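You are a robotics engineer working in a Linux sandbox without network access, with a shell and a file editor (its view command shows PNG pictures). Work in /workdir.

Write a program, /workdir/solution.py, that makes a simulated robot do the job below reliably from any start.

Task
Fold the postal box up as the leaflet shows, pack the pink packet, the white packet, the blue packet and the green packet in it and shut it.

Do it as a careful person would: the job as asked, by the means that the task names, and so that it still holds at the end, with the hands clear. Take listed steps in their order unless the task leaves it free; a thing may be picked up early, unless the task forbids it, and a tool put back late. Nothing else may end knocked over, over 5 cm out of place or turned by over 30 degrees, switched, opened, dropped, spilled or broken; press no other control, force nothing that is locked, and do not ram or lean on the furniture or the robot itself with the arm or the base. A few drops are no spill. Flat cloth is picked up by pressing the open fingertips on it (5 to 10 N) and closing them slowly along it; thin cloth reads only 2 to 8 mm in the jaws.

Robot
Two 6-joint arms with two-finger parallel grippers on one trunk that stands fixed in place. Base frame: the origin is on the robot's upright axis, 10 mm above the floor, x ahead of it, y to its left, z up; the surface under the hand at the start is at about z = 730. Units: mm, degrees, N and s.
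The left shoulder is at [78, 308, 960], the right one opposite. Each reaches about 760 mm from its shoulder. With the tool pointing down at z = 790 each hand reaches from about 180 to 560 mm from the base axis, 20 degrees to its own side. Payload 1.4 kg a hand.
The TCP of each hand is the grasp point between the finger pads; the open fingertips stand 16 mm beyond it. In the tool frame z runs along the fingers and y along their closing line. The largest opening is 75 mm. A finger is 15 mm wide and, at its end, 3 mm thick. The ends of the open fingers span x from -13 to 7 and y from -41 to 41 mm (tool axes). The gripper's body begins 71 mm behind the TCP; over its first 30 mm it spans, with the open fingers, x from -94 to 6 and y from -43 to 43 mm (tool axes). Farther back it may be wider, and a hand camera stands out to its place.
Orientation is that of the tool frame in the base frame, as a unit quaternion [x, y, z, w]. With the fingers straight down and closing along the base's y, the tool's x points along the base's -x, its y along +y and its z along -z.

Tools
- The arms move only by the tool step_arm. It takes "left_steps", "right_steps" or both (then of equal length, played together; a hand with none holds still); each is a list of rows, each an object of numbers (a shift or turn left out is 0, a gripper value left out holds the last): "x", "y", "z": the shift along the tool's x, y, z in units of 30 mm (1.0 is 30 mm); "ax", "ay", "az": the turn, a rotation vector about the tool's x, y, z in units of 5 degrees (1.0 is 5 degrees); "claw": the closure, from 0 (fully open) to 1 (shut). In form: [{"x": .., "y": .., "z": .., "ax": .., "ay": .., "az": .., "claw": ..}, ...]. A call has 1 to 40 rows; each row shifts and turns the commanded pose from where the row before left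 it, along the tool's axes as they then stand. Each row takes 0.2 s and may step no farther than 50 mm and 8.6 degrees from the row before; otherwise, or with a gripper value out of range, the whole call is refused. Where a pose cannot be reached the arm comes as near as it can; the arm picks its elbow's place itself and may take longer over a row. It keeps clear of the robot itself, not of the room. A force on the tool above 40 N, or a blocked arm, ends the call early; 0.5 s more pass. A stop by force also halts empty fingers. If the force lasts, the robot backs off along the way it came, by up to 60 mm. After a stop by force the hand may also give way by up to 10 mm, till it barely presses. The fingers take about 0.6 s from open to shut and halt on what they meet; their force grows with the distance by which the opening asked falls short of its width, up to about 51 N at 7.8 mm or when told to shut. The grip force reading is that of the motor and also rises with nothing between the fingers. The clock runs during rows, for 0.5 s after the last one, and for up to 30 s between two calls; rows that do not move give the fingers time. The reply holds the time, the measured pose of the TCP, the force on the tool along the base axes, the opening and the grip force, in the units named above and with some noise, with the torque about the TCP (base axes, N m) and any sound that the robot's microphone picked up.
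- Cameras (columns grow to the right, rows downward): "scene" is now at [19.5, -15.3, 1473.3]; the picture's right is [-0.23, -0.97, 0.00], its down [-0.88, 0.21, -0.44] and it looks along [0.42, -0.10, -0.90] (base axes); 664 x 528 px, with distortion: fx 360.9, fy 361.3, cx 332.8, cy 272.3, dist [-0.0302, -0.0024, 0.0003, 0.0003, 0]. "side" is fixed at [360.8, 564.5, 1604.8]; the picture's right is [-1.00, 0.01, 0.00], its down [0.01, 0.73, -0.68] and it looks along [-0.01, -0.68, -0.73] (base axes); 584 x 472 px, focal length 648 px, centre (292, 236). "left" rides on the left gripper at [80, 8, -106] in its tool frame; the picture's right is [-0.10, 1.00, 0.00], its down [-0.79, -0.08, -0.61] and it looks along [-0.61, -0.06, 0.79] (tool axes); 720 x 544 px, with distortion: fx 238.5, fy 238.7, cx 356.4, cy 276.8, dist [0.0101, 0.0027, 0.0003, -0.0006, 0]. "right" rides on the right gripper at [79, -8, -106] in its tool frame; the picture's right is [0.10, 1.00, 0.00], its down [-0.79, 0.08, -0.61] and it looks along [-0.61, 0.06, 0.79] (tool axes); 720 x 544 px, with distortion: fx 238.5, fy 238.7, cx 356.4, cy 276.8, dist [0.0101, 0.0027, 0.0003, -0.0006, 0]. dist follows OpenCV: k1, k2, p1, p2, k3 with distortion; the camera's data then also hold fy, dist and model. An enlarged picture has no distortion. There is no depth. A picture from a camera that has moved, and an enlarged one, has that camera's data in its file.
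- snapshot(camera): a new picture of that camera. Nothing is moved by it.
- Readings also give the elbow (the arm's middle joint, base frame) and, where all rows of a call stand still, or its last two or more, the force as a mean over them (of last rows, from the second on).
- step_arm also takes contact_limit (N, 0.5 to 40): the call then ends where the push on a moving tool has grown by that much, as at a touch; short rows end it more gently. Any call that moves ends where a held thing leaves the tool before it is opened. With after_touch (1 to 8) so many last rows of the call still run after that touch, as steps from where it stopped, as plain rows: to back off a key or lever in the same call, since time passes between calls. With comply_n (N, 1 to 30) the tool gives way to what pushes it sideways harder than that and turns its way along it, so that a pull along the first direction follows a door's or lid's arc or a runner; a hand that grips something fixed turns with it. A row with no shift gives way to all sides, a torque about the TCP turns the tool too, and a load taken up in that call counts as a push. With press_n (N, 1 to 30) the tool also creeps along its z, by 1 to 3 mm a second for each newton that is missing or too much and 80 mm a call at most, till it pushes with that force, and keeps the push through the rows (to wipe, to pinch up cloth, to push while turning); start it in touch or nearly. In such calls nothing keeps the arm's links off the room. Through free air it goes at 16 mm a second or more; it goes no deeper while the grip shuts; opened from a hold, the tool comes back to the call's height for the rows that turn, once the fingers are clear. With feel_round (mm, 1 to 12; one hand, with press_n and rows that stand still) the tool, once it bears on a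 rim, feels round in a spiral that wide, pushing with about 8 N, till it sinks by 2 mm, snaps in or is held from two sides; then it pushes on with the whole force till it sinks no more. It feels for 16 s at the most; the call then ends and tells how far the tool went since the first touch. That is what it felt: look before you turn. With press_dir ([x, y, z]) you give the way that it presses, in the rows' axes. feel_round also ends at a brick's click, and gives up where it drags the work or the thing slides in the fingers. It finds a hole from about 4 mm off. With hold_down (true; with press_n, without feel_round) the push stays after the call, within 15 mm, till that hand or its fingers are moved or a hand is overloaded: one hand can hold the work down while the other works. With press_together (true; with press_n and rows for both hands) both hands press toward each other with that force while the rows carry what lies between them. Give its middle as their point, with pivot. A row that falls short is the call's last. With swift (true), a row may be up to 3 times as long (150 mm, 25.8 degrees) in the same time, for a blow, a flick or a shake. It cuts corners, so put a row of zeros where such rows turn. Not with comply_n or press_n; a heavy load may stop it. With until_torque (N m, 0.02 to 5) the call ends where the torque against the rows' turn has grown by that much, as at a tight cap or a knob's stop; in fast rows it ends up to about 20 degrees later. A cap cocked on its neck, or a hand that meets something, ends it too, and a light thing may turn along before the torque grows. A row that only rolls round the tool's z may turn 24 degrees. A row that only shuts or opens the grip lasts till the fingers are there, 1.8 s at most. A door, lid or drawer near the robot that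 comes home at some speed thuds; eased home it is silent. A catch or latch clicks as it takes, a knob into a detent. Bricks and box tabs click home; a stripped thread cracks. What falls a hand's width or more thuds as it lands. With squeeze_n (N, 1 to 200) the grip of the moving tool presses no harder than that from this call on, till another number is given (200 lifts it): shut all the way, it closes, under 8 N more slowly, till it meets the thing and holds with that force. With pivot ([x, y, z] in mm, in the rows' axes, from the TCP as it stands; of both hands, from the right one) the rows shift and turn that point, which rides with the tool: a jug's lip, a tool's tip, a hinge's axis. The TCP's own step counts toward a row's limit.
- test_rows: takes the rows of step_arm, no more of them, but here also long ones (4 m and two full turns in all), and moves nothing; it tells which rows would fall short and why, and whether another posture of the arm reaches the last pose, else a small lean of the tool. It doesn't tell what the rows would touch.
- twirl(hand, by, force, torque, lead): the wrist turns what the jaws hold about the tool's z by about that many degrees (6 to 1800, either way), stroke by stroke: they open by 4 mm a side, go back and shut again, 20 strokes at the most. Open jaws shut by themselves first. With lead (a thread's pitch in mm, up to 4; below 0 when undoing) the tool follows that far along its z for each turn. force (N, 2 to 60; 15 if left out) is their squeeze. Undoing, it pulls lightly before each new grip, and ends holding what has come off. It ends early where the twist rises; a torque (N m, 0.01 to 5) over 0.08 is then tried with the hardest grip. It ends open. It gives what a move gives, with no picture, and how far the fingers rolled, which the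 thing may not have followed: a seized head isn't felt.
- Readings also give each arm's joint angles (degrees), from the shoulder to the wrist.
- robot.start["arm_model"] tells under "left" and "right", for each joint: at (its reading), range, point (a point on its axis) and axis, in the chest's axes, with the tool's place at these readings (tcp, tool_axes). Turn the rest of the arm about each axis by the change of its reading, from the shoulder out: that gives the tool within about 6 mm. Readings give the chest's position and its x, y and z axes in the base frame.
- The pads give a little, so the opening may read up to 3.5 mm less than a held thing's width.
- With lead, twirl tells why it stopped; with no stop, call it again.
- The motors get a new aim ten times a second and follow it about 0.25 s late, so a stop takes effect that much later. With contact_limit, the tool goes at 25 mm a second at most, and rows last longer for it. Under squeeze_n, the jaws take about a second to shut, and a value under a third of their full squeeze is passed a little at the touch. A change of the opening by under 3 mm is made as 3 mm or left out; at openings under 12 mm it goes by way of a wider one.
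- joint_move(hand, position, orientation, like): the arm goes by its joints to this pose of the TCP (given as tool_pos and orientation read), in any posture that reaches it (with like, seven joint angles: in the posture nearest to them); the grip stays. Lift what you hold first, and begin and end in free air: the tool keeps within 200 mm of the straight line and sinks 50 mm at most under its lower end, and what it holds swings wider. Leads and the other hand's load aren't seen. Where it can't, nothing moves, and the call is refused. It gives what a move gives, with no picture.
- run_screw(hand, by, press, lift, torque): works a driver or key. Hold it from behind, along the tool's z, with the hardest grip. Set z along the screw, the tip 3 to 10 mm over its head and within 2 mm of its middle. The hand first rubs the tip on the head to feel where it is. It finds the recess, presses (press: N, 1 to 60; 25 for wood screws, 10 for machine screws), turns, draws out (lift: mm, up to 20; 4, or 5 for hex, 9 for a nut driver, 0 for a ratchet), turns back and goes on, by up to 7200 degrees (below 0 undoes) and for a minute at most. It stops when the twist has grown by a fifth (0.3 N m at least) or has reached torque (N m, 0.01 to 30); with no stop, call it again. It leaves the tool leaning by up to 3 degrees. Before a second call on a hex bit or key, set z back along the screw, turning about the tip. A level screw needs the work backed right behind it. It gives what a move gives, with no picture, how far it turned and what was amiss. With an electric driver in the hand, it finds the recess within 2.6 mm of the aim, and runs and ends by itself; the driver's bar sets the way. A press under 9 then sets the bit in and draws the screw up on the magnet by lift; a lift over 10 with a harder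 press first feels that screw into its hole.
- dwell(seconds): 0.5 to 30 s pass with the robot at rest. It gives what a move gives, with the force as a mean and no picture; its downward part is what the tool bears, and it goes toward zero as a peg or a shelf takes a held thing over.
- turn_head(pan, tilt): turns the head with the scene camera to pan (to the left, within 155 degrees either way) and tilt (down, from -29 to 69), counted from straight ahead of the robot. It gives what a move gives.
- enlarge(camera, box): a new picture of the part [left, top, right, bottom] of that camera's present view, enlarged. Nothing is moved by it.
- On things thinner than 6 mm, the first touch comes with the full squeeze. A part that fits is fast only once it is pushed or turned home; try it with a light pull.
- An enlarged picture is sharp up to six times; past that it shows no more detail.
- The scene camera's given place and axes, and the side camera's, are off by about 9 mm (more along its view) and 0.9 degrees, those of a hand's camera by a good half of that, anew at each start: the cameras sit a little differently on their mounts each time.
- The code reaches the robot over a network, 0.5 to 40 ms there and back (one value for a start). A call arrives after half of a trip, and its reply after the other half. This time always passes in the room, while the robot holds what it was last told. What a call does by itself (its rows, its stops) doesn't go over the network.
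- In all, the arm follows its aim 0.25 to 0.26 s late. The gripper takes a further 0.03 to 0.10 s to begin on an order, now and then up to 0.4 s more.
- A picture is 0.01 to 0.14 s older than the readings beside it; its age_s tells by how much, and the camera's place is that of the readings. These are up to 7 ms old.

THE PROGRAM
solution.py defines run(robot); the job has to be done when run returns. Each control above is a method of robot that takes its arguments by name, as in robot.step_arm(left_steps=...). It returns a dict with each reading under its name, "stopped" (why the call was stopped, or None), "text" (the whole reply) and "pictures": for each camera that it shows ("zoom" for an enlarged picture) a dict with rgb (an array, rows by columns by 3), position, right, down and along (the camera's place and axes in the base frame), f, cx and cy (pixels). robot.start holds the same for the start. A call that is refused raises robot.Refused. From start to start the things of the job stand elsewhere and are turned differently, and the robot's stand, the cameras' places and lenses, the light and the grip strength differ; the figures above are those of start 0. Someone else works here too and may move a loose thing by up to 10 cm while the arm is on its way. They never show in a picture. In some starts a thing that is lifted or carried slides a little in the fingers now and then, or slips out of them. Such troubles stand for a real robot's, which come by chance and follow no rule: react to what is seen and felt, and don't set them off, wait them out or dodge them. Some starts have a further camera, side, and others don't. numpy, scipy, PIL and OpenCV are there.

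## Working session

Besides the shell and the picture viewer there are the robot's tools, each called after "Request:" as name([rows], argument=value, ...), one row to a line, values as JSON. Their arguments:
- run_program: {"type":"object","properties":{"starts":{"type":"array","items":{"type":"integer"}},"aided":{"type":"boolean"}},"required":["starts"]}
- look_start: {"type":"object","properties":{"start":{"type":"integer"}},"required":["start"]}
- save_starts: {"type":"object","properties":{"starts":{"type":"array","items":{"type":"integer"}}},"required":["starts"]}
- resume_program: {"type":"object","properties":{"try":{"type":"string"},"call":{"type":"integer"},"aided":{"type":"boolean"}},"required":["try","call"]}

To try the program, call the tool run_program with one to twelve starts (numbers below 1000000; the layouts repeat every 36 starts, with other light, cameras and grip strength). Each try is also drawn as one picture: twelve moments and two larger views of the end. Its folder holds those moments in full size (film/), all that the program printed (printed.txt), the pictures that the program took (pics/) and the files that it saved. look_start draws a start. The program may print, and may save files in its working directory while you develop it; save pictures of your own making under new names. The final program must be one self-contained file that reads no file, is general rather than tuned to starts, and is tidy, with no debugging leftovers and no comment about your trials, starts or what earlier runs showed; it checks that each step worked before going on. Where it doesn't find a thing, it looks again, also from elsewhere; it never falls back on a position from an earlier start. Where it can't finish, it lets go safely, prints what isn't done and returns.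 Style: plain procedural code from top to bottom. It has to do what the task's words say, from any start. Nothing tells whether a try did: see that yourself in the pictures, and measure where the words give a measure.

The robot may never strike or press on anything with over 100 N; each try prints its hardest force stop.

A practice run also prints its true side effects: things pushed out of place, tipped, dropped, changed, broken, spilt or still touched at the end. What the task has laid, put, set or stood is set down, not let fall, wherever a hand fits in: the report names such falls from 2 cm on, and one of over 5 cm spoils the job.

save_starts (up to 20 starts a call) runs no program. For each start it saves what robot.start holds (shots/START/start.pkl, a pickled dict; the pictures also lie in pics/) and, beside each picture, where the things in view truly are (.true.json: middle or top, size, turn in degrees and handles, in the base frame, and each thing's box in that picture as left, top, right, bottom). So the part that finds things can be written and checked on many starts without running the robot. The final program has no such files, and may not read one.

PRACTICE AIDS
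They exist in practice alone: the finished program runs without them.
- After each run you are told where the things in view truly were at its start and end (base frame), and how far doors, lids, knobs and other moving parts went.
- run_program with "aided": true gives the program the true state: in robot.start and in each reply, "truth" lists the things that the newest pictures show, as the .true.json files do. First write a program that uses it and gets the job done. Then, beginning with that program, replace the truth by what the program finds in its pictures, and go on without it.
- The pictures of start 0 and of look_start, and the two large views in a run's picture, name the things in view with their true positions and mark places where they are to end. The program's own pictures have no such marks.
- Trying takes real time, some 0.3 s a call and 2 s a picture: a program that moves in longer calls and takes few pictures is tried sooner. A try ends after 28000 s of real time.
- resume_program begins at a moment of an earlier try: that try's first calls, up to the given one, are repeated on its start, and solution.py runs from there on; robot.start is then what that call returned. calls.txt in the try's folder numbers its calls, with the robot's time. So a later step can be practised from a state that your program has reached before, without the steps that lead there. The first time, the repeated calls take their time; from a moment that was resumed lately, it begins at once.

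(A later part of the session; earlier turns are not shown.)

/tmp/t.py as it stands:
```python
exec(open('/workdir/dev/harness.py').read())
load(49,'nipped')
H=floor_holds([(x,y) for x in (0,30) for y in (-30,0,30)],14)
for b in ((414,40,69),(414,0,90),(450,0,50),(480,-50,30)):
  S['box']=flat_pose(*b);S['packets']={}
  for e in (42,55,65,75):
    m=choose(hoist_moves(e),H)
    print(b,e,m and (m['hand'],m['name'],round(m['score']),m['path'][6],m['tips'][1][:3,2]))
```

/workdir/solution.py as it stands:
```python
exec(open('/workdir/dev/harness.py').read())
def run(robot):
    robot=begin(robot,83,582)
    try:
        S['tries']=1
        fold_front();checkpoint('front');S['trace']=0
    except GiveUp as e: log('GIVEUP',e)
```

```bash
cd /workdir; cat src/b_box.py src/d_move.py; cat dev/t.py; cat dev/ed.py; cat dev/o
```

```text
# ---------------------------------------------------------------- the box

# Box frame: origin under the middle of the floor, x to the front wall, y to the right side, z up.
CARD = 3.0
PACKETS = {"pink": (70, 44, 26), "white": (72, 42, 19), "blue": (66, 46, 21), "green": (68, 42, 28)}


def mirrored(half):
    return half + [(x, -y) for x, y in half[::-1]]


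def list_panels():
    """name: (parent, point on the crease, way from the crease outward, outline in the flat blank)."""
    panels = {
        "floor": (None, None, None, mirrored([(91.6, 106.5), (-91.6, 106.5)])),
        "front": ("floor", (91.6, 0), (1, 0), mirrored([(139.6, 108), (91.6, 108)])),
        "top": ("front", (139.6, 0), (1, 0), mirrored([(146.4, 103.6), (139.6, 104)])),
        "inner": ("top", (146.4, 0), (1, 0), mirrored([(192.6, 41.5), (195.5, 43), (195.5, 75), (192.6, 76.5),
                                                       (192.6, 100.8), (146.4, 103.6)])),
        "back": ("floor", (-91.6, 0), (-1, 0), mirrored([(-91.6, 106.5), (-139.6, 106.5)])),
        "lid": ("back", (-139.6, 0), (-1, 0), mirrored([(-139.6, 102.5), (-312.5, 102.5)])),
        "flap": ("lid", (-312.5, 0), (-1, 0), mirrored([(-312.5, 97.4), (-352.3, 85.4)])),
    }
    for s, name in ((1, "right "), (-1, "left ")):
        for part, parent, crease, way, outline in (
                ("side", "floor", (0, 106.5), (0, 1),
                 [(88.2, 106.5), (88.2, 154.5), (-88.2, 154.5), (-88.2, 106.5)]),
                ("front ear", name + "side", (88.2, 131), (1, 0),
                 [(88.2, 110), (148.2, 110), (148.2, 142.5), (128.4, 152.5), (88.2, 152.5)]),
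                ("back ear", name + "side", (-88.2, 131), (-1, 0),
                 [(-88.2, 152.5), (-123.4, 152.5), (-143.5, 142.5), (-143.5, 110), (-88.2, 110)]),
                ("wing", "lid", (-226, 102.1), (0, 1),
                 [(-145, 102.5), (-146.8, 109.3), (-155.7, 121.3), (-170.7, 132.2), (-189.5, 142),
                  (-290.3, 142), (-305.8, 102.5)])):
            panels[name + part] = (parent, (crease[0], s * crease[1]), (way[0], s * way[1]),
                                   [(x, s * y) for x, y in outline][::s])
    return panels


PANELS = list_panels()
# A crease's frame in the flat blank: x along it, y out across its panel, z toward the box's inside.
CREASES = {name: shift(*at, CARD / 2) @ turn(2, np.degrees(np.arctan2(way[1], way[0])) - 90)
           for name, (parent, at, way, _) in PANELS.items() if parent}


def crease_turn(name, degrees):
    return CREASES[name] @ turn(0, degrees) @ inv(CREASES[name])


def panel_poses(box, folds):
    """For each panel, the transform from the flat blank to where the panel now is."""
    poses = {"floor": box}
    for name, (parent, _, _, _) in PANELS.items():
        if parent:
            poses[name] = poses[parent] @ crease_turn(name, folds.get(name, 0.0))
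    return poses


def crease_frame(name, folds=None):
    """The crease's frame in the box frame, turned with its panel."""
    return panel_poses(EYE, {**S["folds"], **(folds or {})})[name] @ CREASES[name]


def pose_stack(box, folds):
    return np.array(list(panel_poses(box, folds).values()))


def list_edges():
    """Frames along the panels' outlines in the flat blank (x along the edge, y outward), and the panel of each."""
    frames, owners = [], []
    for number, (_, _, _, outline) in enumerate(PANELS.values()):
        corners = np.array(outline, float)
        for a, b in zip(corners, np.roll(corners, -1, 0)):
            length, way = norm(b - a), unit(b - a)
            for t in np.linspace(3, length - 3, int(length / 4)) if length > 9 else []:
                frames.append(shift(*a + way * t, CARD / 2) @ turn(2, np.degrees(np.arctan2(-way[1], -way[0]))))
                owners.append(number)
    return np.array(frames), np.array(owners)


def draw_blank():
    """The number of the panel at each millimetre of the flat blank, from (-400, -200) on."""
    numbers = np.full((400, 640), 255, np.uint8)
    for number, (_, _, _, outline) in enumerate(PANELS.values()):
        cv2.fillPoly(numbers, [np.int32(np.round(np.add(outline, (400, 200))))], number)
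    return numbers


EDGES, EDGE_PANEL = list_edges()
BLANK = draw_blank()


def panel_hits(poses, points):
    """Where the ray from the origin through each point meets each panel: 1 is at the point, inf is a miss."""
    eye, goals = carry(inv(poses), [(0, 0, 0)]), carry(inv(poses), points)
    share = (CARD / 2 - eye[..., 2]) / (goals[..., 2] - eye[..., 2] + 1e-9)
    x, y = (np.clip(eye[..., i] + share * (goals[..., i] - eye[..., i]) + middle + 0.5, 0, size).astype(int)
            for i, middle, size in ((0, 400, 639), (1, 200, 399)))
    return np.where((BLANK[y, x] == np.arange(len(poses))[:, None]) & (share > 0), share, np.inf)
# ---------------------------------------------------------------- moving

def read_tcp(reply, hand):
    m = shift(reply[hand + "_tool_pos"])
    m[:3, :3] = Rotation.from_quat(reply[hand + "_orientation"]).as_matrix()
    return m


def take_readings(reply):
    """Note joint angles (sharpened by the finer position reading) and openings."""
    S["reply"] = reply
    S["clicks"] = S.get("clicks", 0) + reply["text"].count("click")
    for hand in SIDE:
        q = np.delete(reply[hand + "_joint angles"], 2)
        places = (foot(hand) @ arm_frames(hand, q + np.vstack([np.zeros(6), 0.01 * np.eye(6)]))[-1])[:, :3, 3]
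        slope = (places[1:] - places[0]).T / 0.01
        miss = reply[hand + "_tool_pos"] - places[0]
        S["q"][hand] = q + slope.T @ np.linalg.solve(slope @ slope.T + 2 * np.eye(3), miss)
        S["width"][hand] = reply[hand + "_width"]


def step_row(a, b):
    x = unmotion(inv(a) @ b) / [30, 30, 30, 5, 5, 5]
    return dict(zip(("x", "y", "z", "ax", "ay", "az"), map(float, x)))


def play(hand, path, jaws=None, carrying=False, **options):
    """Send a hand along a list of joint aims, one row each. False if it was stopped on the way."""
    poses = [S["aim"][hand]]
    for tcp in foot(hand) @ arm_frames(hand, path)[-1]:
        poses += between(poses[-1], tcp, 45, 8)
    grips = [{}] * len(poses)
    if jaws is not None:
        widths = np.interp(np.linspace(0, 1, len(poses)), np.linspace(0, 1, np.size(jaws)), np.ravel(jaws))
        grips = [{"claw": float(np.clip(1 - width / 75, 0, 1))} for width in widths]
    todo = list(zip(poses, grips))[1:]
    resumed = 0
    while todo:
        todo[:1] = [(pose, todo[0][1]) for pose in between(S["aim"][hand], todo[0][0], 46, 8.2)]
        part = todo[:40]
        starts = [S["aim"][hand]] + [pose for pose, _ in part]
        rows = [{**step_row(start, pose), **grip} for start, (pose, grip) in zip(starts, part)]
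        reply = S["robot"].step_arm(**{hand + "_steps": rows}, **options)
        take_readings(reply)
        if not reply["stopped"] and "out of reach" not in reply["text"]:
            S["aim"][hand], todo = part[-1][0], todo[40:]
            continue
        log("STOPPED", reply["stopped"])
        S["aim"] = {arm: read_tcp(reply, arm) for arm in SIDE}
        S["unsure"] = set(SIDE)
        # Card that stops touching both fingers also ends a call; that is no reason to give up.
        left_at = re.search(r"row (\d+).*left the tool", reply["stopped"] or "")
        resumed += 1
        if carrying or not left_at or resumed > 4:
            return False
        todo = todo[min(int(left_at.group(1)), len(part)) - 1:]
    return True


def aimed_joints(hand):
    return arm_joints(hand, inv(foot(hand)) @ S["aim"][hand])


def aimed_tip(hand):
    return tip_pose(hand, aimed_joints(hand))


# The joints are springs with friction: N m per degree, and degrees that each trails its aim.
STIFFNESS = np.array([1.4, 1.4, 1.4, 0.175, 0.175, 0.175])
TRAIL = np.array([0.25, 0.8, 0.7, 0.45, 0.5, 0.45])
MOST_LEAD = np.array([4, 4, 4, 12, 12, 4])


def force_lead(hand, q, force, spot=(0, 0, 0)):
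    """How far the aims must lead joint angles q for the hand to push with force at that spot of it."""
    tips = tip_pose(hand, q[:, None] + np.vstack([np.zeros(6), 0.01 * np.eye(6)]))
    places = tips[..., :3, 3] + (tips[..., :3, :3] * np.reshape(spot, (-1, 1, 1, 3))).sum(-1)
    levers = (places[:, 1:] - places[:, :1]) / np.radians(0.01) / 1000
    return (levers * np.reshape(force, (-1, 1, 3))).sum(-1) / STIFFNESS


def follow(hand, path, force=(0, 0, 0), spot=(0, 0, 0), lead=0.0, **options):
    """Take the joints along path, making up for friction, with the fingertips pushing with force."""
    path = np.asarray(path)
    change = np.diff(np.vstack([S["want"][hand], path]), axis=0)
    change[0] = path[0] - S["q"][hand]
    aims = path + TRAIL * np.tanh(change / 0.08) + force_lead(hand, path, force, spot) + lead
    if len(aims) == 1:
        aims = np.nan_to_num(np.linspace(aimed_joints(hand) - aims[0], 0, 4)[1:]) + aims
    S["want"][hand] = path[-1]
    done = play(hand, np.clip(aims, JOINT_LOW + 0.5, JOINT_HIGH - 0.5), **options)
    if not done:
        S["want"][hand] = S["q"][hand]
    return done


def slide(hand, tips, step=10.0, force=(0, 0, 0), **options):
    """Take the fingertips in straight lines through the given poses, step mm a row."""
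    poses = [tip_pose(hand, S["want"][hand])]
    for tip in np.reshape(tips, (-1, 4, 4)):
        poses += between(poses[-1], tip, step, min(6.0, step))
    path = tip_joints(hand, poses[1:])
    path = path[np.isfinite(path).all(1)]
    return len(path) > 0 and follow(hand, path, force, **options)


def set_jaws(hand, width, squeeze_n=200):
    row = {"claw": float(np.clip(1 - width / 75, 0, 1))}
    take_readings(S["robot"].step_arm(**{hand + "_steps": [row, {}]}, squeeze_n=squeeze_n))
exec(open('/workdir/dev/harness.py').read())
load((66,25),'cal');load(83,582)
for r,a,b in ((84,595,607),):
  for n,c,k,x in readlog(r):
    f=truefolds(x.get('truth') or []);v=[f.get(a,np.nan) for a in ('front','top','inner')]
    if a<n<b:
        take_readings(x);T=inv(S['box'])@tip_pose('left')
        print(n,k.get('squeeze_n'),*v,'w',x['left_width'],round(x['left_finger_force']),'F',(S['box'][:3,:3].T@x['left_ft_force']).round(),T[:3,3].round(),x["stopped"])
# tiny edit helper: from ed import *; rep('h', old, new)
import glob
def path(k): return glob.glob(f'/workdir/src/{k}_*.py')[0] if len(k)==1 else k
def rep(k,a,b):
    p=path(k);s=open(p).read();assert s.count(a)==1,(s.count(a),a);open(p,'w').write(s.replace(a,b))
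def put(k,name,text):
    "replace top-level def name (or append)"
    import re
    p=path(k);s=open(p).read();m=re.search(r'^def '+name+r'\(.*?(?=^\S|\Z)',s,re.S|re.M) if name else None
    text=text.strip('\n')
    if m: s=s[:m.start()]+(text+'\n\n\n' if text else '')+s[m.end():]
    else: assert not name,name;s=s.rstrip('\n')+'\n\n\n'+text
    open(p,'w').write(s.rstrip('\n')+'\n')
#!/bin/bash
d=$(ls -dv /workdir/runs/* | tail -1); echo $d; grep -v -e "TEXT.*out of reach" -e "land " $d/o.txt | sed 's/front 90 top 7. inner 10.//; s/RS 89 RFE 90//; s/LS 89 LFE 90//; s/(the readings.*//; s/; the commanded.*//' | cut -c1-${1:-135}
```

```bash
cd /workdir; cat src/e_room.py src/i_pack.py src/j_arrange.py
```

```text
# ---------------------------------------------------------------- room to move

# The robot as balls: (link, x, y, z, radius) for the arm, (x, y, z, radius) from the fingertips for the hand.
ARM_BALLS = [(1, 0, 0, 20, 50), (1, 0, 0, 105, 45), (1, 0, 0, 185, 45), (1, 0, 0, 264, 58), (2, 50, 0, 55, 52),
             (2, 115, 0, 60, 40), (2, 180, 0, 60, 38), (2, 245, 0, 60, 46), (3, 37, 0, 25, 40),
             (3, 74, 0, 60, 42), (3, 74, 0, 0, 38)]
PALM_BALLS = np.array([(-44, 0, -150, 31), (-44, 0, -122, 31), (-83, 0, -118, 18),
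                       (10, 0, -138, 14), (45, 0, -138, 16), (87, 0, -136, 26)]
                      + [(x, y, -95, 19) for x in (-80, -44, -7) for y in (-30, 0, 30)], float)
BODY = len(ARM_BALLS) + len(PALM_BALLS)


def list_finger_balls():
    balls = []
    for depth in (1, 7, 14, 22, 31, 41, 52, 64, 76):
        radius = np.interp(depth, (0, 28, 70), (1, 3, 12))
        back = np.interp(depth, (0, 48, 60, 68), (-5, -48, -65, -92)) + radius
        for x in np.linspace(7 - radius, back, int((7 - radius - back) / (7 + radius)) + 2):
            balls += [(x, radius, -depth, radius), (x, -radius, -depth, radius)]
    return np.array(balls)


FINGER_BALLS = list_finger_balls()
OUTER_BALLS = np.r_[3:BODY, BODY + np.flatnonzero(np.isin(FINGER_BALLS[:, 2], (-1, -41, -76)))]
PARKED = np.array([-45, 0, 85, 82, 90, 0.0])


def placed(pose, balls):
    centres = balls[..., :3] @ np.swapaxes(pose[..., :3, :3], -1, -2) + pose[..., None, :3, 3]
    return np.concatenate([centres, np.broadcast_to(balls[..., 3:], centres.shape[:-1] + (1,))], -1)


def finger_balls(width):
    return FINGER_BALLS + np.sign(FINGER_BALLS) * [0, 0.5, 0, 0] * np.asarray(width, float)[..., None, None]


def robot_balls(hand, q, width):
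    """All balls of one arm, in the table frame: the first BODY of them are not fingers."""
    frames = true_frames(hand, q)
    tip = frames[-1] @ TIP
    return np.concatenate([placed(frames[ball[0]], np.array([ball[1:]], float)) for ball in ARM_BALLS]
                          + [placed(tip, PALM_BALLS), placed(tip, finger_balls(width))], -2)


def block_gaps(balls, pose, half):
    """Distance of each ball from a block with that middle pose and those half sizes."""
    beyond = np.abs((balls[..., :3] - pose[..., None, :3, 3]) @ pose[..., :3, :3]) - half
    outside = np.maximum(beyond, 0)
    return np.sqrt((outside * outside).sum(-1)) + np.minimum(beyond.max(-1), 0) - balls[..., 3]


def ball_gaps(balls, others):
    """Distance of each ball from the nearest of the others."""
    others = others.reshape(-1, 4)
    gaps = cdist(balls.reshape(-1, 4)[:, :3], others[:, :3]) - others[:, 3]
    return gaps.min(1).reshape(balls.shape[:-1]) - balls[..., 3]


MAP = grid(np.arange(-200, 1000, 10), np.arange(-900, 900, 10), [0]).reshape(120, 180, 3)


def read_map(name, points):
    """How far points lie within the table's edge ("table"), or from what else stands on it ("clear")."""
    cells = np.clip(np.rint((points[..., :2] - MAP[0, 0, :2]) / 10).astype(int), 0, (119, 179))
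    return S[name][cells[..., 0], cells[..., 1]]


def trunk_blocks():
    """The robot's shoulder plate and the mast of its head."""
    return [(shift(40, 0, 830 - S["table_z"]), (120, 430, 30)), (shift(-30, 0, 1200 - S["table_z"]), (50, 40, 350))]


def panel_blocks(box, folds):
    blocks = {}
    for name, pose in panel_poses(box, folds).items():
        outline = np.array(PANELS[name][3])
        low, high = outline.min(0), outline.max(0)
        blocks[name] = (pose @ shift(*(low + high) / 2, CARD / 2), np.r_[(high - low) / 2, CARD / 2])
    return blocks


def work_blocks(box=None, folds=None):
    """The box's panels and the packets, as they are or as they would be."""
    blocks = panel_blocks(S["box"] if box is None else box, {**S["folds"], **(folds or {})})
    for name, pose in S["packets"].items():
        blocks[name] = (pose @ shift(0, 0, PACKETS[name][2] / 2), np.array(PACKETS[name]) / 2)
    return blocks


def spare_room(balls, blocks, touch=()):
    """Millimetres to spare for each pose of an arm. Its fingers may meet what touch names."""
    near = balls[..., 4:, :]
    own = norm(balls[..., 11:, None, :3] - balls[..., None, :3, :3], axis=-1).min(-1) - balls[..., 11:, 3] - 55
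    spare = [own.min(-1)] + [block_gaps(near, *block).min(-1) - 8 for block in trunk_blocks() + S["obstacles"]]
    gaps = {name: block_gaps(near, *block) for name, block in blocks.items()}
    gaps["table"] = near[..., 2] - near[..., 3]
    for name, gap in gaps.items():
        spare.append(1.5 * gap[..., :BODY - 4].min(-1) - 3)
        if name not in touch:
            spare.append(3 * gap[..., BODY - 4:].min(-1) - 3)
    return np.min(spare, axis=0)


def joint_line(a, b, step):
    return np.linspace(a, b, int(np.abs((b - a) * [1, 1, 1, 0.7, 0.6, 0.6]).max() / step) + 2)


def find_way(hand, goal, bulk=0.0):
    """Joint waypoints that take an arm to goal through free air, or None. Its load stands out by bulk."""
    blocks, other = work_blocks(), OTHER[hand]
    others = robot_balls(other, np.array([S["q"][other], aimed_joints(other)]), S["width"][other])

    def spare(path):
        balls = robot_balls(hand, path, S["width"][hand])
        balls[:, BODY:BODY + 8, 3] += bulk
        return np.minimum(spare_room(balls, blocks), ball_gaps(balls, others).min(-1) - 15)

    def free(a, b):
        path = joint_line(a, b, 1.5)
        from_ends = np.abs(path[:, None] - ends).max(-1)
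        return (spare(path) > np.minimum((at_ends - 2 + 0.7 * from_ends).min(-1), 18)).all()

    ends = np.array([S["q"][hand], goal])
    at_ends = spare(ends)
    if free(*ends):
        return [goal]
    rng = np.random.default_rng(0)
    trees = [[ends[0]]], [[ends[1]]]
    for k in range(400):
        grown, facing = trees[k % 2], trees[1 - k % 2]
        branch = grown[rng.integers(len(grown))]
        q = branch[-1] + rng.uniform(0.3, 1.5) * rng.normal([0, -10, -6, 8, 0, 0], [8, 6, 8, 12, 8, 12])
        if joint_room(q) > 2 and q[1] > -35 and free(branch[-1], q):
            grown.append(branch + [q])
            for rest in sorted(facing, key=lambda way: norm(way[-1] - q))[:2] + facing[-1:]:
                if free(q, rest[-1]):
                    return (grown[-1] + rest[::-1])[::1 - 2 * (k % 2)][1:]
    return None


def travel(hand, goal, bulk=0.0):
    """Take an arm to joint angles goal through free air."""
    for _ in range(3):
        way = find_way(hand, goal, bulk)
        if way is None:
            break
        way = [S["q"][hand]] + way
        if follow(hand, np.vstack([joint_line(a, b, 5)[1:] for a, b in zip(way, way[1:])])):
            return
    raise GiveUp(f"the {hand} arm finds no free way")


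def park(*hands):
    for hand in hands:
        if np.abs(S["want"][hand] - PARKED).max() > 1:
            travel(hand, PARKED)
        if hand in S["unsure"]:
            # A stop leaves the commanded pose only roughly known; a joint move sets it anew.
            S["aim"][hand] = aim = foot(hand) @ arm_frames(hand, PARKED)[-1]
            take_readings(S["robot"].joint_move(hand=hand, position=aim[:3, 3].tolist(), like=np.insert(PARKED, 2, 0).tolist(),
                                                orientation=Rotation.from_matrix(aim[:3, :3]).as_quat().tolist()))
            S["unsure"].remove(hand)


# A move is a dict: hand, tips (fingertip poses in the box frame, the first in free air), widths,
# forces (box frame), touch, cost, and the folds or box poses that it brings about on the way.

def make_move(hand, tips, widths, touch, cost, forces=(0, 0, 0), **more):
    return dict(hand=hand, tips=np.array(tips), widths=np.broadcast_to(widths, len(tips)), touch=touch, cost=cost,
                forces=np.broadcast_to(forces, (len(tips), 3)), **more)


def within_reach(hand, moves, most):
    """That hand's moves which its joints allow, the most promising first."""
    own = [move for move in moves if move["hand"] == hand]
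    for poses in (slice(2, 3), slice(None)):
        if not own:
            return []
        paths = tip_joints(hand, S["box"] @ np.array([move["tips"][poses] for move in own]))
        rooms = joint_room(paths).min(1)
        good = (rooms > 2) & (np.abs(np.diff(paths, axis=1)) < 100).all((1, 2))
        own = [move for move, ok in zip(own, good) if ok]
    found = [{**move, "path": path, "score": min(2 * room, 30) - move["cost"]}
             for move, path, room in zip(own, paths[good], rooms[good])]
    return sorted(found, key=lambda move: -move["score"])[:most]


def with_room(moves):
    """Those of one hand's like moves that have room, each with its millimetres to spare and the balls it sweeps."""
    if not moves:
        return []
    hand, count = moves[0]["hand"], len(moves[0]["tips"])
    path, widths, forces = (np.concatenate([move[key] for move in moves]) for key in ("path", "widths", "forces"))
    folds = {name: np.concatenate([np.broadcast_to(move["folds"][name], count) for move in moves])
             for name in moves[0].get("folds") or ()}
    boxes = np.concatenate([move["boxes"] for move in moves]) if "boxes" in moves[0] else EYE
    aims = path + force_lead(hand, path, forces @ S["box"][:3, :3].T)
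    balls, aimed = robot_balls(hand, path, widths), robot_balls(hand, aims, widths)[:, OUTER_BALLS]
    spares = np.min([spare_room(balls, work_blocks(S["box"] @ boxes, folds), moves[0]["touch"]),
                     block_gaps(aimed[:, 1:], *trunk_blocks()[0]).min(1) - 8,
                     10 * np.minimum(aims - JOINT_LOW - [0, 0, 15, 0, 5, 0], JOINT_HIGH - [0, 0, 0, 0, 5, 0] - aims).min(1),
                     np.where(forces[:, 2] < -5, read_map("table", balls[:, BODY]) - 20, 30)], 0).reshape(-1, count).min(1)
    swept = np.stack([balls[:, OUTER_BALLS], aimed], 1).reshape(len(moves), count, -1, 4)
    return [{**move, "spare": min(spare, 30), "balls": own} for move, spare, own in zip(moves, spares, swept) if spare > 0]


def choose(moves, holds=None):
    """The best move, with the best of the holds for the other hand under "hold". None if nothing fits."""
    best = {"score": -np.inf}
    for hand in SIDE:
        own = within_reach(hand, moves, 240)
        helps = with_room(within_reach(OTHER[hand], holds, 300)) if own and holds else []
        if holds and not helps:
            continue
        costs, spares = np.reshape([(30 - hold["score"], hold["spare"]) for hold in helps], (-1, 2)).T
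        held = np.array([hold["balls"][-1] for hold in helps])
        ceiling = (spares - costs).max() if holds else 30
        while own and own[0]["score"] + ceiling > best["score"] + 3:
            for move in with_room(own[:20]):
                scores = move["score"] + (np.minimum(move["spare"], spares) - costs if holds else np.r_[move["spare"]])
                hopeful = np.flatnonzero(scores > best["score"])
                if holds and len(hopeful):
                    gaps = ball_gaps(held[hopeful, 4::3], move["balls"][1::3, 4:len(OUTER_BALLS)]).min(1) - 15
                    hopeful = hopeful[(gaps > 0) & (move["score"] + gaps - costs[hopeful] > best["score"])]
                    gaps = ball_gaps(held[hopeful], move["balls"]).min(1) - 15
                    scores[hopeful] = np.minimum(scores[hopeful], move["score"] + gaps - costs[hopeful])
                    hopeful = hopeful[gaps > 0]
                if len(hopeful):
                    i = hopeful[scores[hopeful].argmax()]
                    best = {**move, "score": scores[i], "hold": helps[i] if holds else None}
            own = own[20:]
    return best if "hand" in best else None


def begin_move(move):
    """Bring the hand, with the right opening, to the move's first pose."""
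    hand = move["hand"]
    if abs(S["width"][hand] - move["widths"][0]) > 2:
        set_jaws(hand, move["widths"][0])
    goal = tip_joints(hand, S["box"] @ move["tips"][0])
    travel(hand, goal if joint_room(goal) > -3 else move["path"][0])


def go_through(move, first, last, step=4.0, **options):
    """Play the move's poses first to last, with its forces, step mm a row."""
    tips, forces, widths = [], [], []
    for i in range(first, last + 1):
        part = between(move["tips"][max(i - 1, 0)], move["tips"][i], step, min(step, 6))
        tips += part
        forces += list(np.linspace(move["forces"][max(i - 1, 0)], move["forces"][i], len(part) + 1)[1:])
        widths += list(np.linspace(move["widths"][max(i - 1, 0)], move["widths"][i], len(part) + 1)[1:])
    path = tip_joints(move["hand"], S["box"] @ np.array(tips))
    if not np.isfinite(path).all():
        return False
    options.setdefault("jaws", widths)
    return follow(move["hand"], path, np.array(forces) @ S["box"][:3, :3].T,
                  np.outer(widths, (0, move.get("finger", 0) / 2, 0)), **options)
# ---------------------------------------------------------------- the packets

SLOTS = [flat_pose(x, y, 90) for x in (-46, 24) for y in (-44, 44)]


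def is_packed(name):
    return (np.abs((inv(S["box"]) @ S["packets"][name])[:2, 3]) < (85, 100)).all()


def carry_moves(name, pose, goals):
    """Take the packet at pose by its long sides and set it down at one of the goals (box frame)."""
    start = inv(S["box"]) @ pose
    width = PACKETS[name][1]
    moves = []
    for heading, lean, roll, skew in product((0, 180), (-42, -28, -14, 0, 15, 28, 38), (0, -14, 14), (0, -18, 18)):
        grip = shift(0, 0, 4 + abs(roll) * 0.55 + 4 * (lean > 30)) @ turn(0, roll) @ pointing(heading, lean) @ shift(lean / 8, 0, 0)
        grip[2, 3] -= lean / 8 * np.sin(np.radians(lean))
        take = start @ turn(2, skew) @ grip
        for hand, goal, flip in product(SIDE, goals, (0, 180)):
            put = goal @ turn(2, flip) @ grip
            tips = shift(np.outer((50, 0, 85, 85, 0, 0, 70), (0, 0, 1))) @ np.array([take] * 3 + [put] * 4)
            moves.append(make_move(hand, tips, (75, 75, width, width, width, width + 14, width + 14), ("table", "floor", name),
                                   abs(lean + 5) / 4 + abs(roll) + abs(skew) * 0.8, goal=goal, name=name))
    return moves


def carry_packet(move):
    hand, name = move["hand"], move["name"]
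    park(OTHER[hand])
    begin_move(move)
    go_through(move, 1, 1, 8)
    set_jaws(hand, 0, squeeze_n=6)
    go_through(move, 2, 2, 10, jaws=0, carrying=True)
    del S["packets"][name]
    travel(hand, move["path"][3], 28)
    go_through(move, 4, 4, 8, jaws=0, carrying=True)
    set_jaws(hand, move["widths"][5])
    go_through(move, 6, 6, 10)
    S["packets"][name] = S["box"] @ move["goal"]
# ---------------------------------------------------------------- making room

# Both arms reach round a box that stands about here, midway between them and across the way they face.
HANDY = np.array([430.0, 10.0, 78.0])


def outline_at(boxes):
    """Points along the edges of the box's panels, for each of those box poses."""
    return carry(np.reshape(boxes, (-1, 4, 4)), (pose_stack(EYE, S["folds"])[EDGE_PANEL] @ EDGES)[::5, :3, 3])


def standing_room(boxes):
    """Millimetres that the box has to spare at each pose: from other things, the robot and the table's edge."""
    points = outline_at(boxes)
    from_trunk = np.where(points[..., 2] > 25, points[..., 0] - 175, np.abs(points[..., :2]).max(-1) - 95)
    gaps = np.minimum(read_map("clear", points) - 18, from_trunk)
    return np.minimum(gaps.min(1), read_map("table", carry(boxes, [(0, 0, 0), (-70, 0, 0)])).min(1) - 65)


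def way_to(goal):
    return np.array([S["box"]] + between(S["box"], goal, 25, 5))


def packets_in_way(goal):
    """The packets that the box would meet on its way to goal, or that would leave the fingers no room there."""
    points = outline_at(way_to(goal))[..., :2]
    gaps = {name: norm(points - pose[:2, 3], axis=-1) for name, pose in S["packets"].items() if not is_packed(name)}
    return [name for name, gap in gaps.items() if gap.min() < 52 or gap[-1].min() < 75]


def best_place(plan):
    """The box pose at which plan() rates best once the packets are out of the way, and that rating."""
    here, packets = S["box"], S["packets"]
    places = HANDY + grid(np.arange(-100, 161, 20), np.arange(-200, 161, 20), np.arange(-48, 25, 6))
    places = np.vstack([flat_numbers(here), places[standing_room(flat_pose(*places.T)) > 0]])
    boxes, scaled = flat_pose(*places.T), places * (1, 0.6, 3)
    corners = read_map("table", carry(boxes, grid((-90, 90), (-105, 105), [0]))).min(1)
    costs = 0.15 * np.maximum(10 - corners, 0) + 0.04 * norm(scaled - HANDY * (1, 0.6, 3), axis=1)
    ratings, untried = {}, np.full(len(places), 200.0)
    while len(ratings) < 36 and untried.max() > 0:
        best = max(ratings, key=ratings.get, default=0)
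        pull = 4 * costs if len(ratings) < 22 or ratings[best] < -50 else norm(scaled - scaled[best], axis=1) * 0.8
        i = np.where(untried > 0, untried - pull, -np.inf).argmax() if ratings else 0
        room = standing_room(way_to(boxes[i]))
        untried[i] = 0
        if room.min() >= min(room[0], 0):
            untried = np.minimum(untried, norm(scaled - scaled[i], axis=1))
            cost = costs[i] + 2 * len(packets_in_way(boxes[i])) + 4 * (i > 0)
            S["box"], S["packets"] = boxes[i], {}
            move = plan()
            S["box"], S["packets"] = here, packets
            ratings[i] = move["score"] - cost if move else -99
            if ratings[i] > 36:
                break
    best = max(ratings, key=ratings.get)
    log("place", places[best], ratings[best], len(ratings), "overhang", -corners[best])
    return boxes[best], ratings[best] + costs[0]


def set_aside(name, goal):
    """Put a packet down where the box can go to goal, and be worked on, without meeting it."""
    spots = MAP[(S["table"] > 55) & (S["clear"] > 58) & (MAP[..., 0] > 250)]
    others = [pose[:3, 3] for other, pose in S["packets"].items() if other != name]
    way = way_to(goal)
    swept, handy = (cdist(spots, np.vstack([outline_at(boxes).reshape(-1, 3) * (1, 1, 0),
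                                            *carry(boxes, grid(np.arange(-300, 100, 50), (-40, 40), [0]))])).min(1)
                    for boxes in (way, np.array([goal, flat_pose(*HANDY)])))
    free = (swept > 58) & (cdist(spots, outline_at(goal)[0] * (1, 1, 0)).min(1) > 80) & (cdist(spots, others).min(1) > 92)
    moves = []
    for hand in SIDE:
        out = spots - foot(hand)[:3, 3] * (1, 1, 0)
        costs = np.where(free, np.interp(norm(out, axis=1), (200, 300, 540, 660, 700), (40, 0, 0, 25, 99))
                         + np.interp(handy, (50, 160), (25, 0)), np.inf)
        for _ in range(5):
            i = costs.argmin()
            if costs[i] < 90:
                place = inv(S["box"]) @ flat_pose(*spots[i, :2], np.degrees(np.arctan2(out[i, 1], out[i, 0])))
                moves += [{**move, "cost": move["cost"] + costs[i]} for move in carry_moves(name, S["packets"][name], [place]) if move["hand"] == hand]
            costs[norm(spots - spots[i], axis=1) < 60] = np.inf
    move = choose(moves)
    log("aside", name, flat_numbers(S["packets"][name]), move and (move["hand"], flat_numbers(S["box"] @ move["goal"]), round(move["score"])))
    if move:
        carry_packet(move)
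        look_at_packets()
    return bool(move)


def standing_walls():
    return [name for name in ("left side", "right side", "front") if S["folds"][name] > 52]


def move_box(goal):
    """Clear the way and tow the box to goal by one of its standing walls, if need be in stages."""
    for _ in range(10):
        look_at_packets()
        if not any(set_aside(name, goal) for name in packets_in_way(goal)):
            break
    for _ in range(4):
        way = inv(S["box"]) @ way_to(goal)
        if norm(flat_numbers(way[-1]) * (1, 1, 3)) < 12:
            break
        move = next(filter(None, (choose(tow_moves(standing_walls(), way[1:int(share * len(way)) + 2])) for share in (1, 0.6, 0.3))), None)
        log("tow", flat_numbers(S["box"]), move and (move["hand"], flat_numbers(S["box"] @ move["boxes"][-1]), round(move["score"])), packets_in_way(goal))
        if move:
            tow(move)
            look(move["name"])


def arrange(plan, fair=25):
    """The move that plan() chooses. Where it finds none that rates fair, the box is first given a better place."""
    move = plan()
    for _ in range(3):
        if move and move["score"] > fair:
            break
        goal, rating = best_place(plan)
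        if rating < (move["score"] + 4 if move else -50):
            break
        move_box(goal)
        move, fair = plan(), min(fair, rating - 10)
    if not move:
        raise GiveUp("the arms find no room for the next step")
    return move
```

```bash
cd /workdir; sed -i 's/((84,595,607),)/((85,583,650),)/' dev/t.py; python3 dev/t.py | cut -c1-150
```

```text
584 None 35.4 nan 19.3 w 44.2 0 F [ 1. -2. -1.] [391. 284. 318.] None
585 None 35.4 nan 19.3 w 44.2 0 F [ 0. -1. -2.] [391. 284. 318.] None
586 None 35.4 nan 19.3 w 44.2 0 F [-0. -1. -2.] [391. 284. 318.] None
587 None 35.4 51.2 19.3 w 44.2 0 F [-0.  1.  0.] [171. -10.  90.] None
588 None 35.4 51.2 19.3 w 44.2 0 F [0. 0. 2.] [152.  -7.  48.] None
589 None 47.5 53.4 19.9 w 44.2 0 F [ 2. -3. -2.] [131.  -5.  48.] None
590 None 54.9 55.7 20.8 w 44.2 0 F [ 5. -6. -2.] [114.  -6.  58.] None
591 None 62.2 58.0 22.4 w 44.3 0 F [ 5. -3. -2.] [100.  -5.  58.] None
592 None 62.2 58.0 22.4 w 44.3 0 F [ 4. -3. -2.] [100.  -5.  58.] None
593 None 79.4 49.4 21.1 w 44.5 1 F [ 8. -7. -1.] [87. -6. 60.] None
594 None 81.2 49.0 21.1 w 44.5 1 F [ 5. -4. -0.] [84. -6. 59.] None
595 None 89.1 51.7 24.5 w 41.5 0 F [ 4. -4.  2.] [77. -6. 54.] None
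596 None 91.5 59.0 32.5 w 38.9 1 F [1. 0. 5.] [75. -6. 49.] None
597 None 91.4 59.4 32.5 w 38.9 1 F [1. 1. 5.] [75. -6. 49.] None
598 None 91.3 56.5 39.9 w 36.1 1 F [ 1.  2. 17.] [76. -5. 49.] None
599 None 91.1 49.5 54.0 w 34.1 11 F [ 1.  5. 22.] [76. -5. 48.] None
600 None 88.7 96.1 63.0 w 25.5 2 F [-1.  1.  5.] [84. -3. 12.] None
601 None 89.2 77.1 91.0 w 17.8 12 F [-1. -3.  5.] [86. -3. 13.] None
602 None 89.8 69.6 108.7 w 10.5 2 F [1. 2. 0.] [90. -2. 13.] stopped in row 3 (left hand): the held thing left the tool; the commanded pose is now the
603 None 89.8 69.6 108.6 w 10.4 3 F [1. 2. 4.] [ 90. -13.  12.] None
604 None 89.8 69.6 108.7 w 10.4 3 F [0. 1. 2.] [ 90. -13.  12.] None
605 None 89.8 69.6 108.7 w 10.4 3 F [2. 1. 2.] [ 88. -13.  12.] None
606 200 90.0 70.1 110.0 w 8.5 42 F [2. 1. 3.] [ 88. -12.  12.] None
607 200 90.0 70.2 109.9 w 8.8 23 F [2. 3. 2.] [ 88. -10.  12.] None
608 None 89.9 69.6 110.4 w 9.4 26 F [ -2.  -2. -13.] [ 89. -10.  27.] None
609 None 90.2 71.9 108.3 w 8.8 23 F [-2. -3. 15.] [89. -6. 11.] None
610 200 90.2 72.1 108.1 w 8.8 23 F [-1. -4. 14.] [89. -6. 11.] None
611 200 90.2 72.1 108.1 w 8.8 23 F [-0. -4. 14.] [89. -6. 11.] None
612 None 89.9 70.6 109.5 w 9.6 27 F [ -3.  -3. -14.] [87. -8. 29.] None
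613 None 89.9 72.5 107.7 w 8.8 23 F [ 0.  3. 17.] [88. -4. 11.] None
614 200 89.9 72.7 107.5 w 8.8 24 F [ 1.  3. 16.] [88. -4. 11.] None
615 200 89.7 72.9 105.9 w 12.9 0 F [-0.  4.  2.] [88. -2.  6.] stopped in row 2 (left hand): the force on the tool passed its limit at 50 N (the readi
616 None 89.7 73.0 105.8 w 12.9 0 F [-0.  1. -2.] [ 83. -42.  91.] None
617 None 89.7 73.0 105.8 w 12.9 0 F [ 0. -0.  1.] [ 87. -17.  29.] None
618 200 89.8 73.2 107.0 w 8.6 54 F [-1. -3.  1.] [ 87. -17.  29.] None
619 200 89.8 73.2 106.9 w 9.1 14 F [ 0. -2.  3.] [ 87. -18.  29.] None
620 None 89.4 68.6 105.9 w 12.0 37 F [ -1.  -0. -10.] [ 94. -22.  76.] None
621 None 90.0 70.3 109.8 w 9.0 15 F [ 0.  3. 14.] [89. -5. 29.] None
622 200 90.1 70.2 109.9 w 8.5 54 F [ 0.  3. 14.] [89. -5. 29.] None
623 200 90.1 70.2 109.9 w 8.5 54 F [-0.  3. 15.] [89. -5. 29.] None
624 None 89.4 64.2 107.7 w 12.0 30 F [  1.  -1. -10.] [ 90. -23.  73.] None
625 None 90.0 69.4 108.2 w 9.6 11 F [1. 3. 9.] [ 87. -11.  30.] None
626 200 90.0 69.0 111.0 w 8.5 54 F [0. 3. 9.] [ 87. -11.  30.] None
627 200 90.0 69.0 111.0 w 8.8 19 F [-1.  6.  9.] [ 87. -11.  30.] None
628 None 89.6 57.4 113.7 w 12.0 39 F [ -1.  -1. -12.] [ 92. -25.  83.] None
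629 None 90.2 72.1 108.0 w 8.8 24 F [ 0.  7. 20.] [91.  1. 29.] None
630 200 90.2 72.1 108.0 w 8.5 54 F [-0.  6. 19.] [91.  1. 29.] None
631 200 90.2 72.1 108.0 w 8.7 33 F [-0.  7. 20.] [91.  1. 29.] None
632 None 89.8 57.6 115.4 w 11.4 54 F [  1.  -1. -14.] [101. -27.  96.] None
633 None 90.5 71.8 108.3 w 8.8 32 F [ 1.  3. 21.] [92.  3. 28.] None
634 200 90.5 71.8 108.4 w 8.5 54 F [ 1.  2. 21.] [92.  3. 28.] None
635 200 90.5 71.8 108.3 w 8.7 34 F [ 1.  3. 20.] [92.  3. 28.] None
636 None 89.9 56.4 116.4 w 11.6 54 F [ -0.  -1. -14.] [102. -25.  97.] None
637 None 90.5 71.0 109.1 w 8.8 32 F [ 3.  8. 20.] [95.  5. 28.] None
638 None 90.0 67.8 112.1 w 8.8 33 F [ -2. -10.  -8.] [100.  -7.  51.] None
639 200 51.6 48.6 64.3 w 31.9 0 F [ 0. -2. -1.] [ 99. -14.  64.] None
640 None 51.6 48.6 64.3 w 31.9 0 F [-0. -1. -2.] [ 87. -22. 151.] None
641 None 51.6 48.6 64.3 w 31.9 0 F [-0.  0. -3.] [ 87. -22. 151.] None
642 None 51.6 48.6 64.3 w 31.9 0 F [-0. -0. -2.] [ 87. -22. 151.] None
643 None 51.6 48.6 64.3 w 31.9 0 F [ 3. -3.  1.] [389. 296. 314.] None
644 None 51.6 48.6 64.3 w 31.9 0 F [-3.  3. -4.] [391. 285. 314.] None
645 None nan nan nan w 31.9 0 F [-2.  3. -3.] [391. 285. 315.] None
646 None nan nan nan w 31.9 0 F [-2.  3. -4.] [392. 285. 315.] NoneTraceback (most recent call last):
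  File "/workdir/dev/t.py", line 7, in <module>
    take_readings(x);T=inv(S['box'])@tip_pose('left')
    ~~~~~~~~~~~~~^^^
  File "/workdir/src/d_move.py", line 14, in take_readings
    q = np.delete(reply[hand + "_joint angles"], 2)
                  ~~~~~^^^^^^^^^^^^^^^^^^^^^^^^
KeyError: 'left_joint angles'
```

```bash
cd /workdir; cat runs/039_start25/solution.py | head -40; tail -22 runs/039_start25/o.txt | cut -c1-170; cat src/a_geometry.py | sed -n 1,182p
```

```text
exec(open('/workdir/dev/harness.py').read())
def run(robot):
    robot=begin(robot,38,'hooked')
    move=S['move'];hand, last = move["hand"], len(move["tips"]) - 3
    bear_through(move,12,last,floating=range(12,30))
    slide(hand,tip_pose(hand));see()
    S['folds'].update(front=90,top=72,inner=108)
    set_jaws(hand,16);slide(hand,at((88,45,12),pointing(90,5)),4)
    set_jaws(hand,0,squeeze_n=15);st(hand);see()
    leave_hold(move['hold']);park('right')
    slide(hand,at((88,95,12),pointing(90,5)),4);see()
    checkpoint('pinched')
    y=here(hand)[1]-4
    for lean,f in ((15,0),(20,0),(23,0),(24,5),(24,10),(25,15),(25,20),(26,25),(26,30),(26,35),(26,40)):
        q=tip_joints(hand,at((88,y,12),pointing(90,lean)))
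        ok=follow(hand,np.linspace(S['want'][hand],q,4)[1:],(0,0,-f),(-92,0,-85));log(q);st(hand,f);tell()
        if not ok: break
    sidez(100,(100,0,30))
    slide(hand,at((88,y,12),pointing(90,15)),4);tell()
    set_jaws(hand,32,squeeze_n=200);tell()
    slide(hand,at((88,y,112),pointing(90,0)),8)
    see();park('left','right');sidez(80,(100,0,30))
    checkpoint('front')
[540]  ([319.0, 27.0, 739.0], 68.0, 2) front 90 top 64 inner 116 RS 88 RFE 90 RBE -3 LS 88 LFE 90 LBE 84
[541] [30.1 66.2 62.3 79.  85.4  5.4]
[541] 20 left tip [89.1 14.7 20.1] want [88.  13.7 13.7] dq [ 0.2 -0.1 -0.9  1.8  0.6 -0.1] F [-0.9  1.  21.7] 9.1 9.7
[542]  ([319.0, 27.0, 739.0], 68.0, 2) front 90 top 67 inner 113 RS 88 RFE 90 RBE -3 LS 88 LFE 90 LBE 84
[543] [30.  67.5 60.3 80.7 85.3  5.3]
[543] 25 left tip [88.7 16.5 19.4] want [88.  13.7 13.8] dq [ 0.3  0.4 -1.3  2.3  0.6 -0.1] F [ 1.   3.8 27.3] 9.2 10.1
[544]  ([320.0, 26.0, 741.0], 68.0, 3) front 90 top 74 inner 106 back 1 RS 88 RFE 90 RBE -3 LS 88 LFE 90 LBE 84
[545] TEXT heard: click, click
[545] [30.  67.5 60.3 80.7 85.3  5.3]
[545] 30 left tip [88.  18.1 16.4] want [88.  13.7 13.8] dq [ 0.4  0.4 -0.5  1.6  0.5  0. ] F [ 0.2  2.9 31.1] 9.2 11.2
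[546]  ([320.0, 26.0, 740.0], 68.0, 2) front 90 top 80 inner 101 back 1 RS 89 RFE 90 RBE -3 LS 89 LFE 90 LBE 84
[547] [30.  67.5 60.3 80.7 85.3  5.3]
[547] 35 left tip [88.2 18.3 16. ] want [88.  13.7 13.8] dq [ 0.3  0.3 -0.3  1.4  0.5  0. ] F [-0.7 -1.4 34.4] 9.2 10.8
[548]  ([320.0, 26.0, 740.0], 68.0, 2) front 90 top 80 inner 101 RS 89 RFE 90 RBE -3 LS 89 LFE 90 LBE 84
[549] STOPPED stopped in row 3 (left hand): the force on the tool passed its limit at 42 N (the readings are from after the stop); the commanded pose is now the measured 
[549] [30.  67.5 60.3 80.7 85.3  5.3]
[549] 40 left tip [88.6 17.4 24.9] want [88.6 17.4 24.9] dq [0. 0. 0. 0. 0. 0.] F [-0.7 -7.8  2.3] 9.2 10.4
[550]  ([317.0, 28.0, 742.0], 68.0, 3) front 90 top 81 inner 100 back 1 RS 89 RFE 90 RBE -3 LS 89 LFE 90 LBE 84
[553]  ([316.0, 28.0, 736.0], 68.0, 0) front 90 top 81 inner 100 RS 89 RFE 90 RBE -3 LS 89 LFE 90 LBE 84
[555]  ([316.0, 28.0, 736.0], 68.0, 0) front 90 top 79 inner 100 RS 89 RFE 90 RBE -3 LS 89 LFE 90 LBE 84
[557]  ([316.0, 28.0, 736.0], 68.0, 0) front 90 top 79 inner 100 RS 89 RFE 90 RBE -3 LS 89 LFE 90 LBE 84
[559] CHECKPOINT front
import re
from itertools import product

import cv2
import numpy as np
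from scipy import ndimage
from scipy.optimize import least_squares
from scipy.spatial.distance import cdist
from scipy.spatial.transform import Rotation

inv = np.linalg.inv
norm = np.linalg.norm
EYE = np.eye(4)

# What the program knows at present: readings, calibration, the box and its surroundings.
S = {}


class GiveUp(Exception):
    """A step cannot be done."""


# ---------------------------------------------------------------- rigid transforms

def turn(axis, degrees):
    """4x4 turn(s) about coordinate axis 0, 1 or 2."""
    a = np.radians(degrees)
    m = np.zeros(np.shape(a) + (4, 4)) + EYE
    i, j = (axis + 1) % 3, (axis + 2) % 3
    m[..., i, i] = m[..., j, j] = np.cos(a)
    m[..., j, i] = np.sin(a)
    m[..., i, j] = -np.sin(a)
    return m


def shift(*xyz):
    """4x4 shift(s), from three numbers or an array of vectors."""
    v = np.asarray(xyz if len(xyz) == 3 else xyz[0], float)
    m = np.zeros(v.shape[:-1] + (4, 4)) + EYE
    m[..., :3, 3] = v
    return m


def motion(x):
    """4x4 from a shift and a rotation vector in degrees."""
    m = shift(x[:3])
    m[:3, :3] = cv2.Rodrigues(np.radians(np.asarray(x[3:6], float)))[0]
    return m


def unmotion(m):
    return np.r_[m[:3, 3], np.degrees(Rotation.from_matrix(m[:3, :3]).as_rotvec())]


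def carry(m, points):
    """Points under one transform, or under each of several."""
    return np.asarray(points, float) @ np.swapaxes(m[..., :3, :3], -1, -2) + (m[:3, 3] if m.ndim == 2 else m[..., None, :3, 3])


def unit(v):
    v = np.asarray(v, float)
    return v / (norm(v, axis=-1, keepdims=True) + 1e-9)


def flat_pose(x, y, yaw):
    return shift(np.stack([x, y, 0 * x], -1)) @ turn(2, yaw)


def flat_numbers(m):
    return np.array([m[0, 3], m[1, 3], np.degrees(np.arctan2(m[1, 0], m[0, 0]))])


def grid(*axes):
    return np.stack(np.meshgrid(*axes, indexing="ij"), -1).reshape(-1, len(axes)).astype(float)


def between(a, b, step, turn_step=6.0):
    """Poses along the straight line from a (left out) to b."""
    spin = unmotion(inv(a) @ b)[3:]
    way = b[:3, 3] - a[:3, 3]
    n = int(max(norm(way) / step, norm(spin) / turn_step)) + 1
    return [shift(way * k / n) @ a @ motion(np.r_[0, 0, 0, spin * k / n]) for k in range(1, n + 1)]


# ---------------------------------------------------------------- the arms

SIDE = {"left": 1, "right": -1}
OTHER = {"left": "right", "right": "left"}
JOINT_LOW = np.array([-148, -88, 2, -88, 2, -118.0])
JOINT_HIGH = np.array([173, 118, 175, 88, 178, 118.0])
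TOOL = shift(166.3, 0, -44) @ turn(1, 90)
TIP = shift(0, 0, 14)


def arm_frames(hand, q):
    """Frames of the six links and of the TCP, counted from the arm's foot."""
    s = SIDE[hand]
    q = np.asarray(q, float)
    frames = [turn(2, -s * q[..., 0])]
    for link in (shift(20, 0, 0) @ turn(1, q[..., 1]),
                 shift(0, 0, 264) @ turn(1, q[..., 2] - 90),
                 shift(245, 0, 60) @ turn(1, q[..., 3]),
                 shift(74, 0, 0) @ turn(2, s * (q[..., 4] - 90)),
                 turn(0, -s * q[..., 5]), TOOL):
        frames.append(frames[-1] @ link)
    return frames


def arm_joints(hand, tcp):
    """Joint angles for TCP pose(s) counted from the arm's foot; NaN where out of reach."""
    s = SIDE[hand]
    wrist = tcp @ inv(TOOL)
    x, y, z = np.moveaxis(wrist[..., :3, 3], -1, 0)
    swing = np.degrees(np.arctan2(y, x))
    m = turn(2, -swing) @ wrist
    yaw = np.arcsin(np.clip(m[..., 1, 0], -1, 1))
    pitch = np.arctan2(-m[..., 2, 0], m[..., 0, 0])
    roll = np.arctan2(-m[..., 1, 2], m[..., 1, 1])
    out = np.hypot(x, y) - 20 - 74 * np.cos(pitch)
    up = z + 74 * np.sin(pitch)
    fore = np.hypot(245, 60)
    c = (out ** 2 + up ** 2 - 264 ** 2 - fore ** 2) / (2 * 264 * fore)
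    bend = np.arccos(np.where(np.abs(c) < 1, c, np.nan))
    shoulder = np.degrees(np.arctan2(out, up) - np.arctan2(fore * np.sin(bend), 264 + fore * c))
    elbow = np.degrees(bend + np.arctan2(60, 245))
    return np.stack([-s * swing, shoulder, elbow, np.degrees(pitch) - shoulder - elbow + 90,
                     90 + s * np.degrees(yaw), -s * np.degrees(roll)], -1)


def foot(hand):
    return shift(60, 300 * SIDE[hand], 960)


def weight_torques(hand, q):
    """Rough torque (N m) of the arm's own weight on each joint."""
    f = arm_frames(hand, q)
    masses = [(1, 1.3, (0, 0, 132)), (2, 1.0, (122, 0, 30)), (3, 0.45, (74, 0, 0)),
              (4, 0.35, (10, 0, 0)), (5, 0.6, (75, 0, -10))]
    torques = np.zeros(np.shape(q))
    for link, mass, centre in masses:
        at = f[link] @ np.r_[centre, 1]
        for j in range(1, min(link, 4) + 1):
            axis = f[j][..., :3, 1] if j < 4 else SIDE[hand] * f[j][..., :3, 2]
            lever = at[..., :3] - f[j][..., :3, 3]
            torques[..., j] += 0.00981 * mass * (axis[..., 1] * lever[..., 0] - axis[..., 0] * lever[..., 1])
    return torques


# An arm's calibration: its foot (6), joint offsets (6), sag per N m (6), camera mount (6).
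CAL_MEAN = np.r_[np.zeros(12), 0, 0.05, 0.04, 0.35, 0.9, 0, np.zeros(6)]
CAL_SPREAD = np.r_[12, 12, 15, 1, 1, 1.5, 0.01, 1, 1, 2.5, 2.5, 3,
                   0.001, 0.02, 0.03, 0.2, 0.5, 0.001, 3, 3, 6, 0.4, 0.4, 0.4]


def true_foot(hand, cal):
    return shift(0, 0, -S["table_z"]) @ foot(hand) @ motion(cal[:6])


def true_frames(hand, q, cal=None):
    """Link and TCP frames in the table frame, for joint readings q."""
    cal = S["cal"][hand] if cal is None else cal
    base = true_foot(hand, cal)
    return [base @ f for f in arm_frames(hand, q + cal[6:12] + cal[12:18] * weight_torques(hand, q))]


def tip_pose(hand, q=None):
    """Pose of the point midway between the fingertips, in the table frame."""
    return true_frames(hand, S["q"][hand] if q is None else q)[-1] @ TIP


def tip_joints(hand, tip):
    """Joint readings at which the fingertips truly have the given pose(s)."""
    cal = S["cal"][hand]
    q = arm_joints(hand, inv(true_foot(hand, cal)) @ np.asarray(tip) @ inv(TIP)) - cal[6:12]
    return q - cal[12:18] * weight_torques(hand, q)


def joint_room(q):
    """Degrees left to the nearest joint limit (a stretched elbow counts as one)."""
    low = JOINT_LOW + [0, 0, 20, 0, 15, 0]
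    high = JOINT_HIGH - [0, 0, 0, 0, 15, 0]
    return np.nan_to_num(np.minimum(q - low, high - q), nan=-99).min(-1)
```

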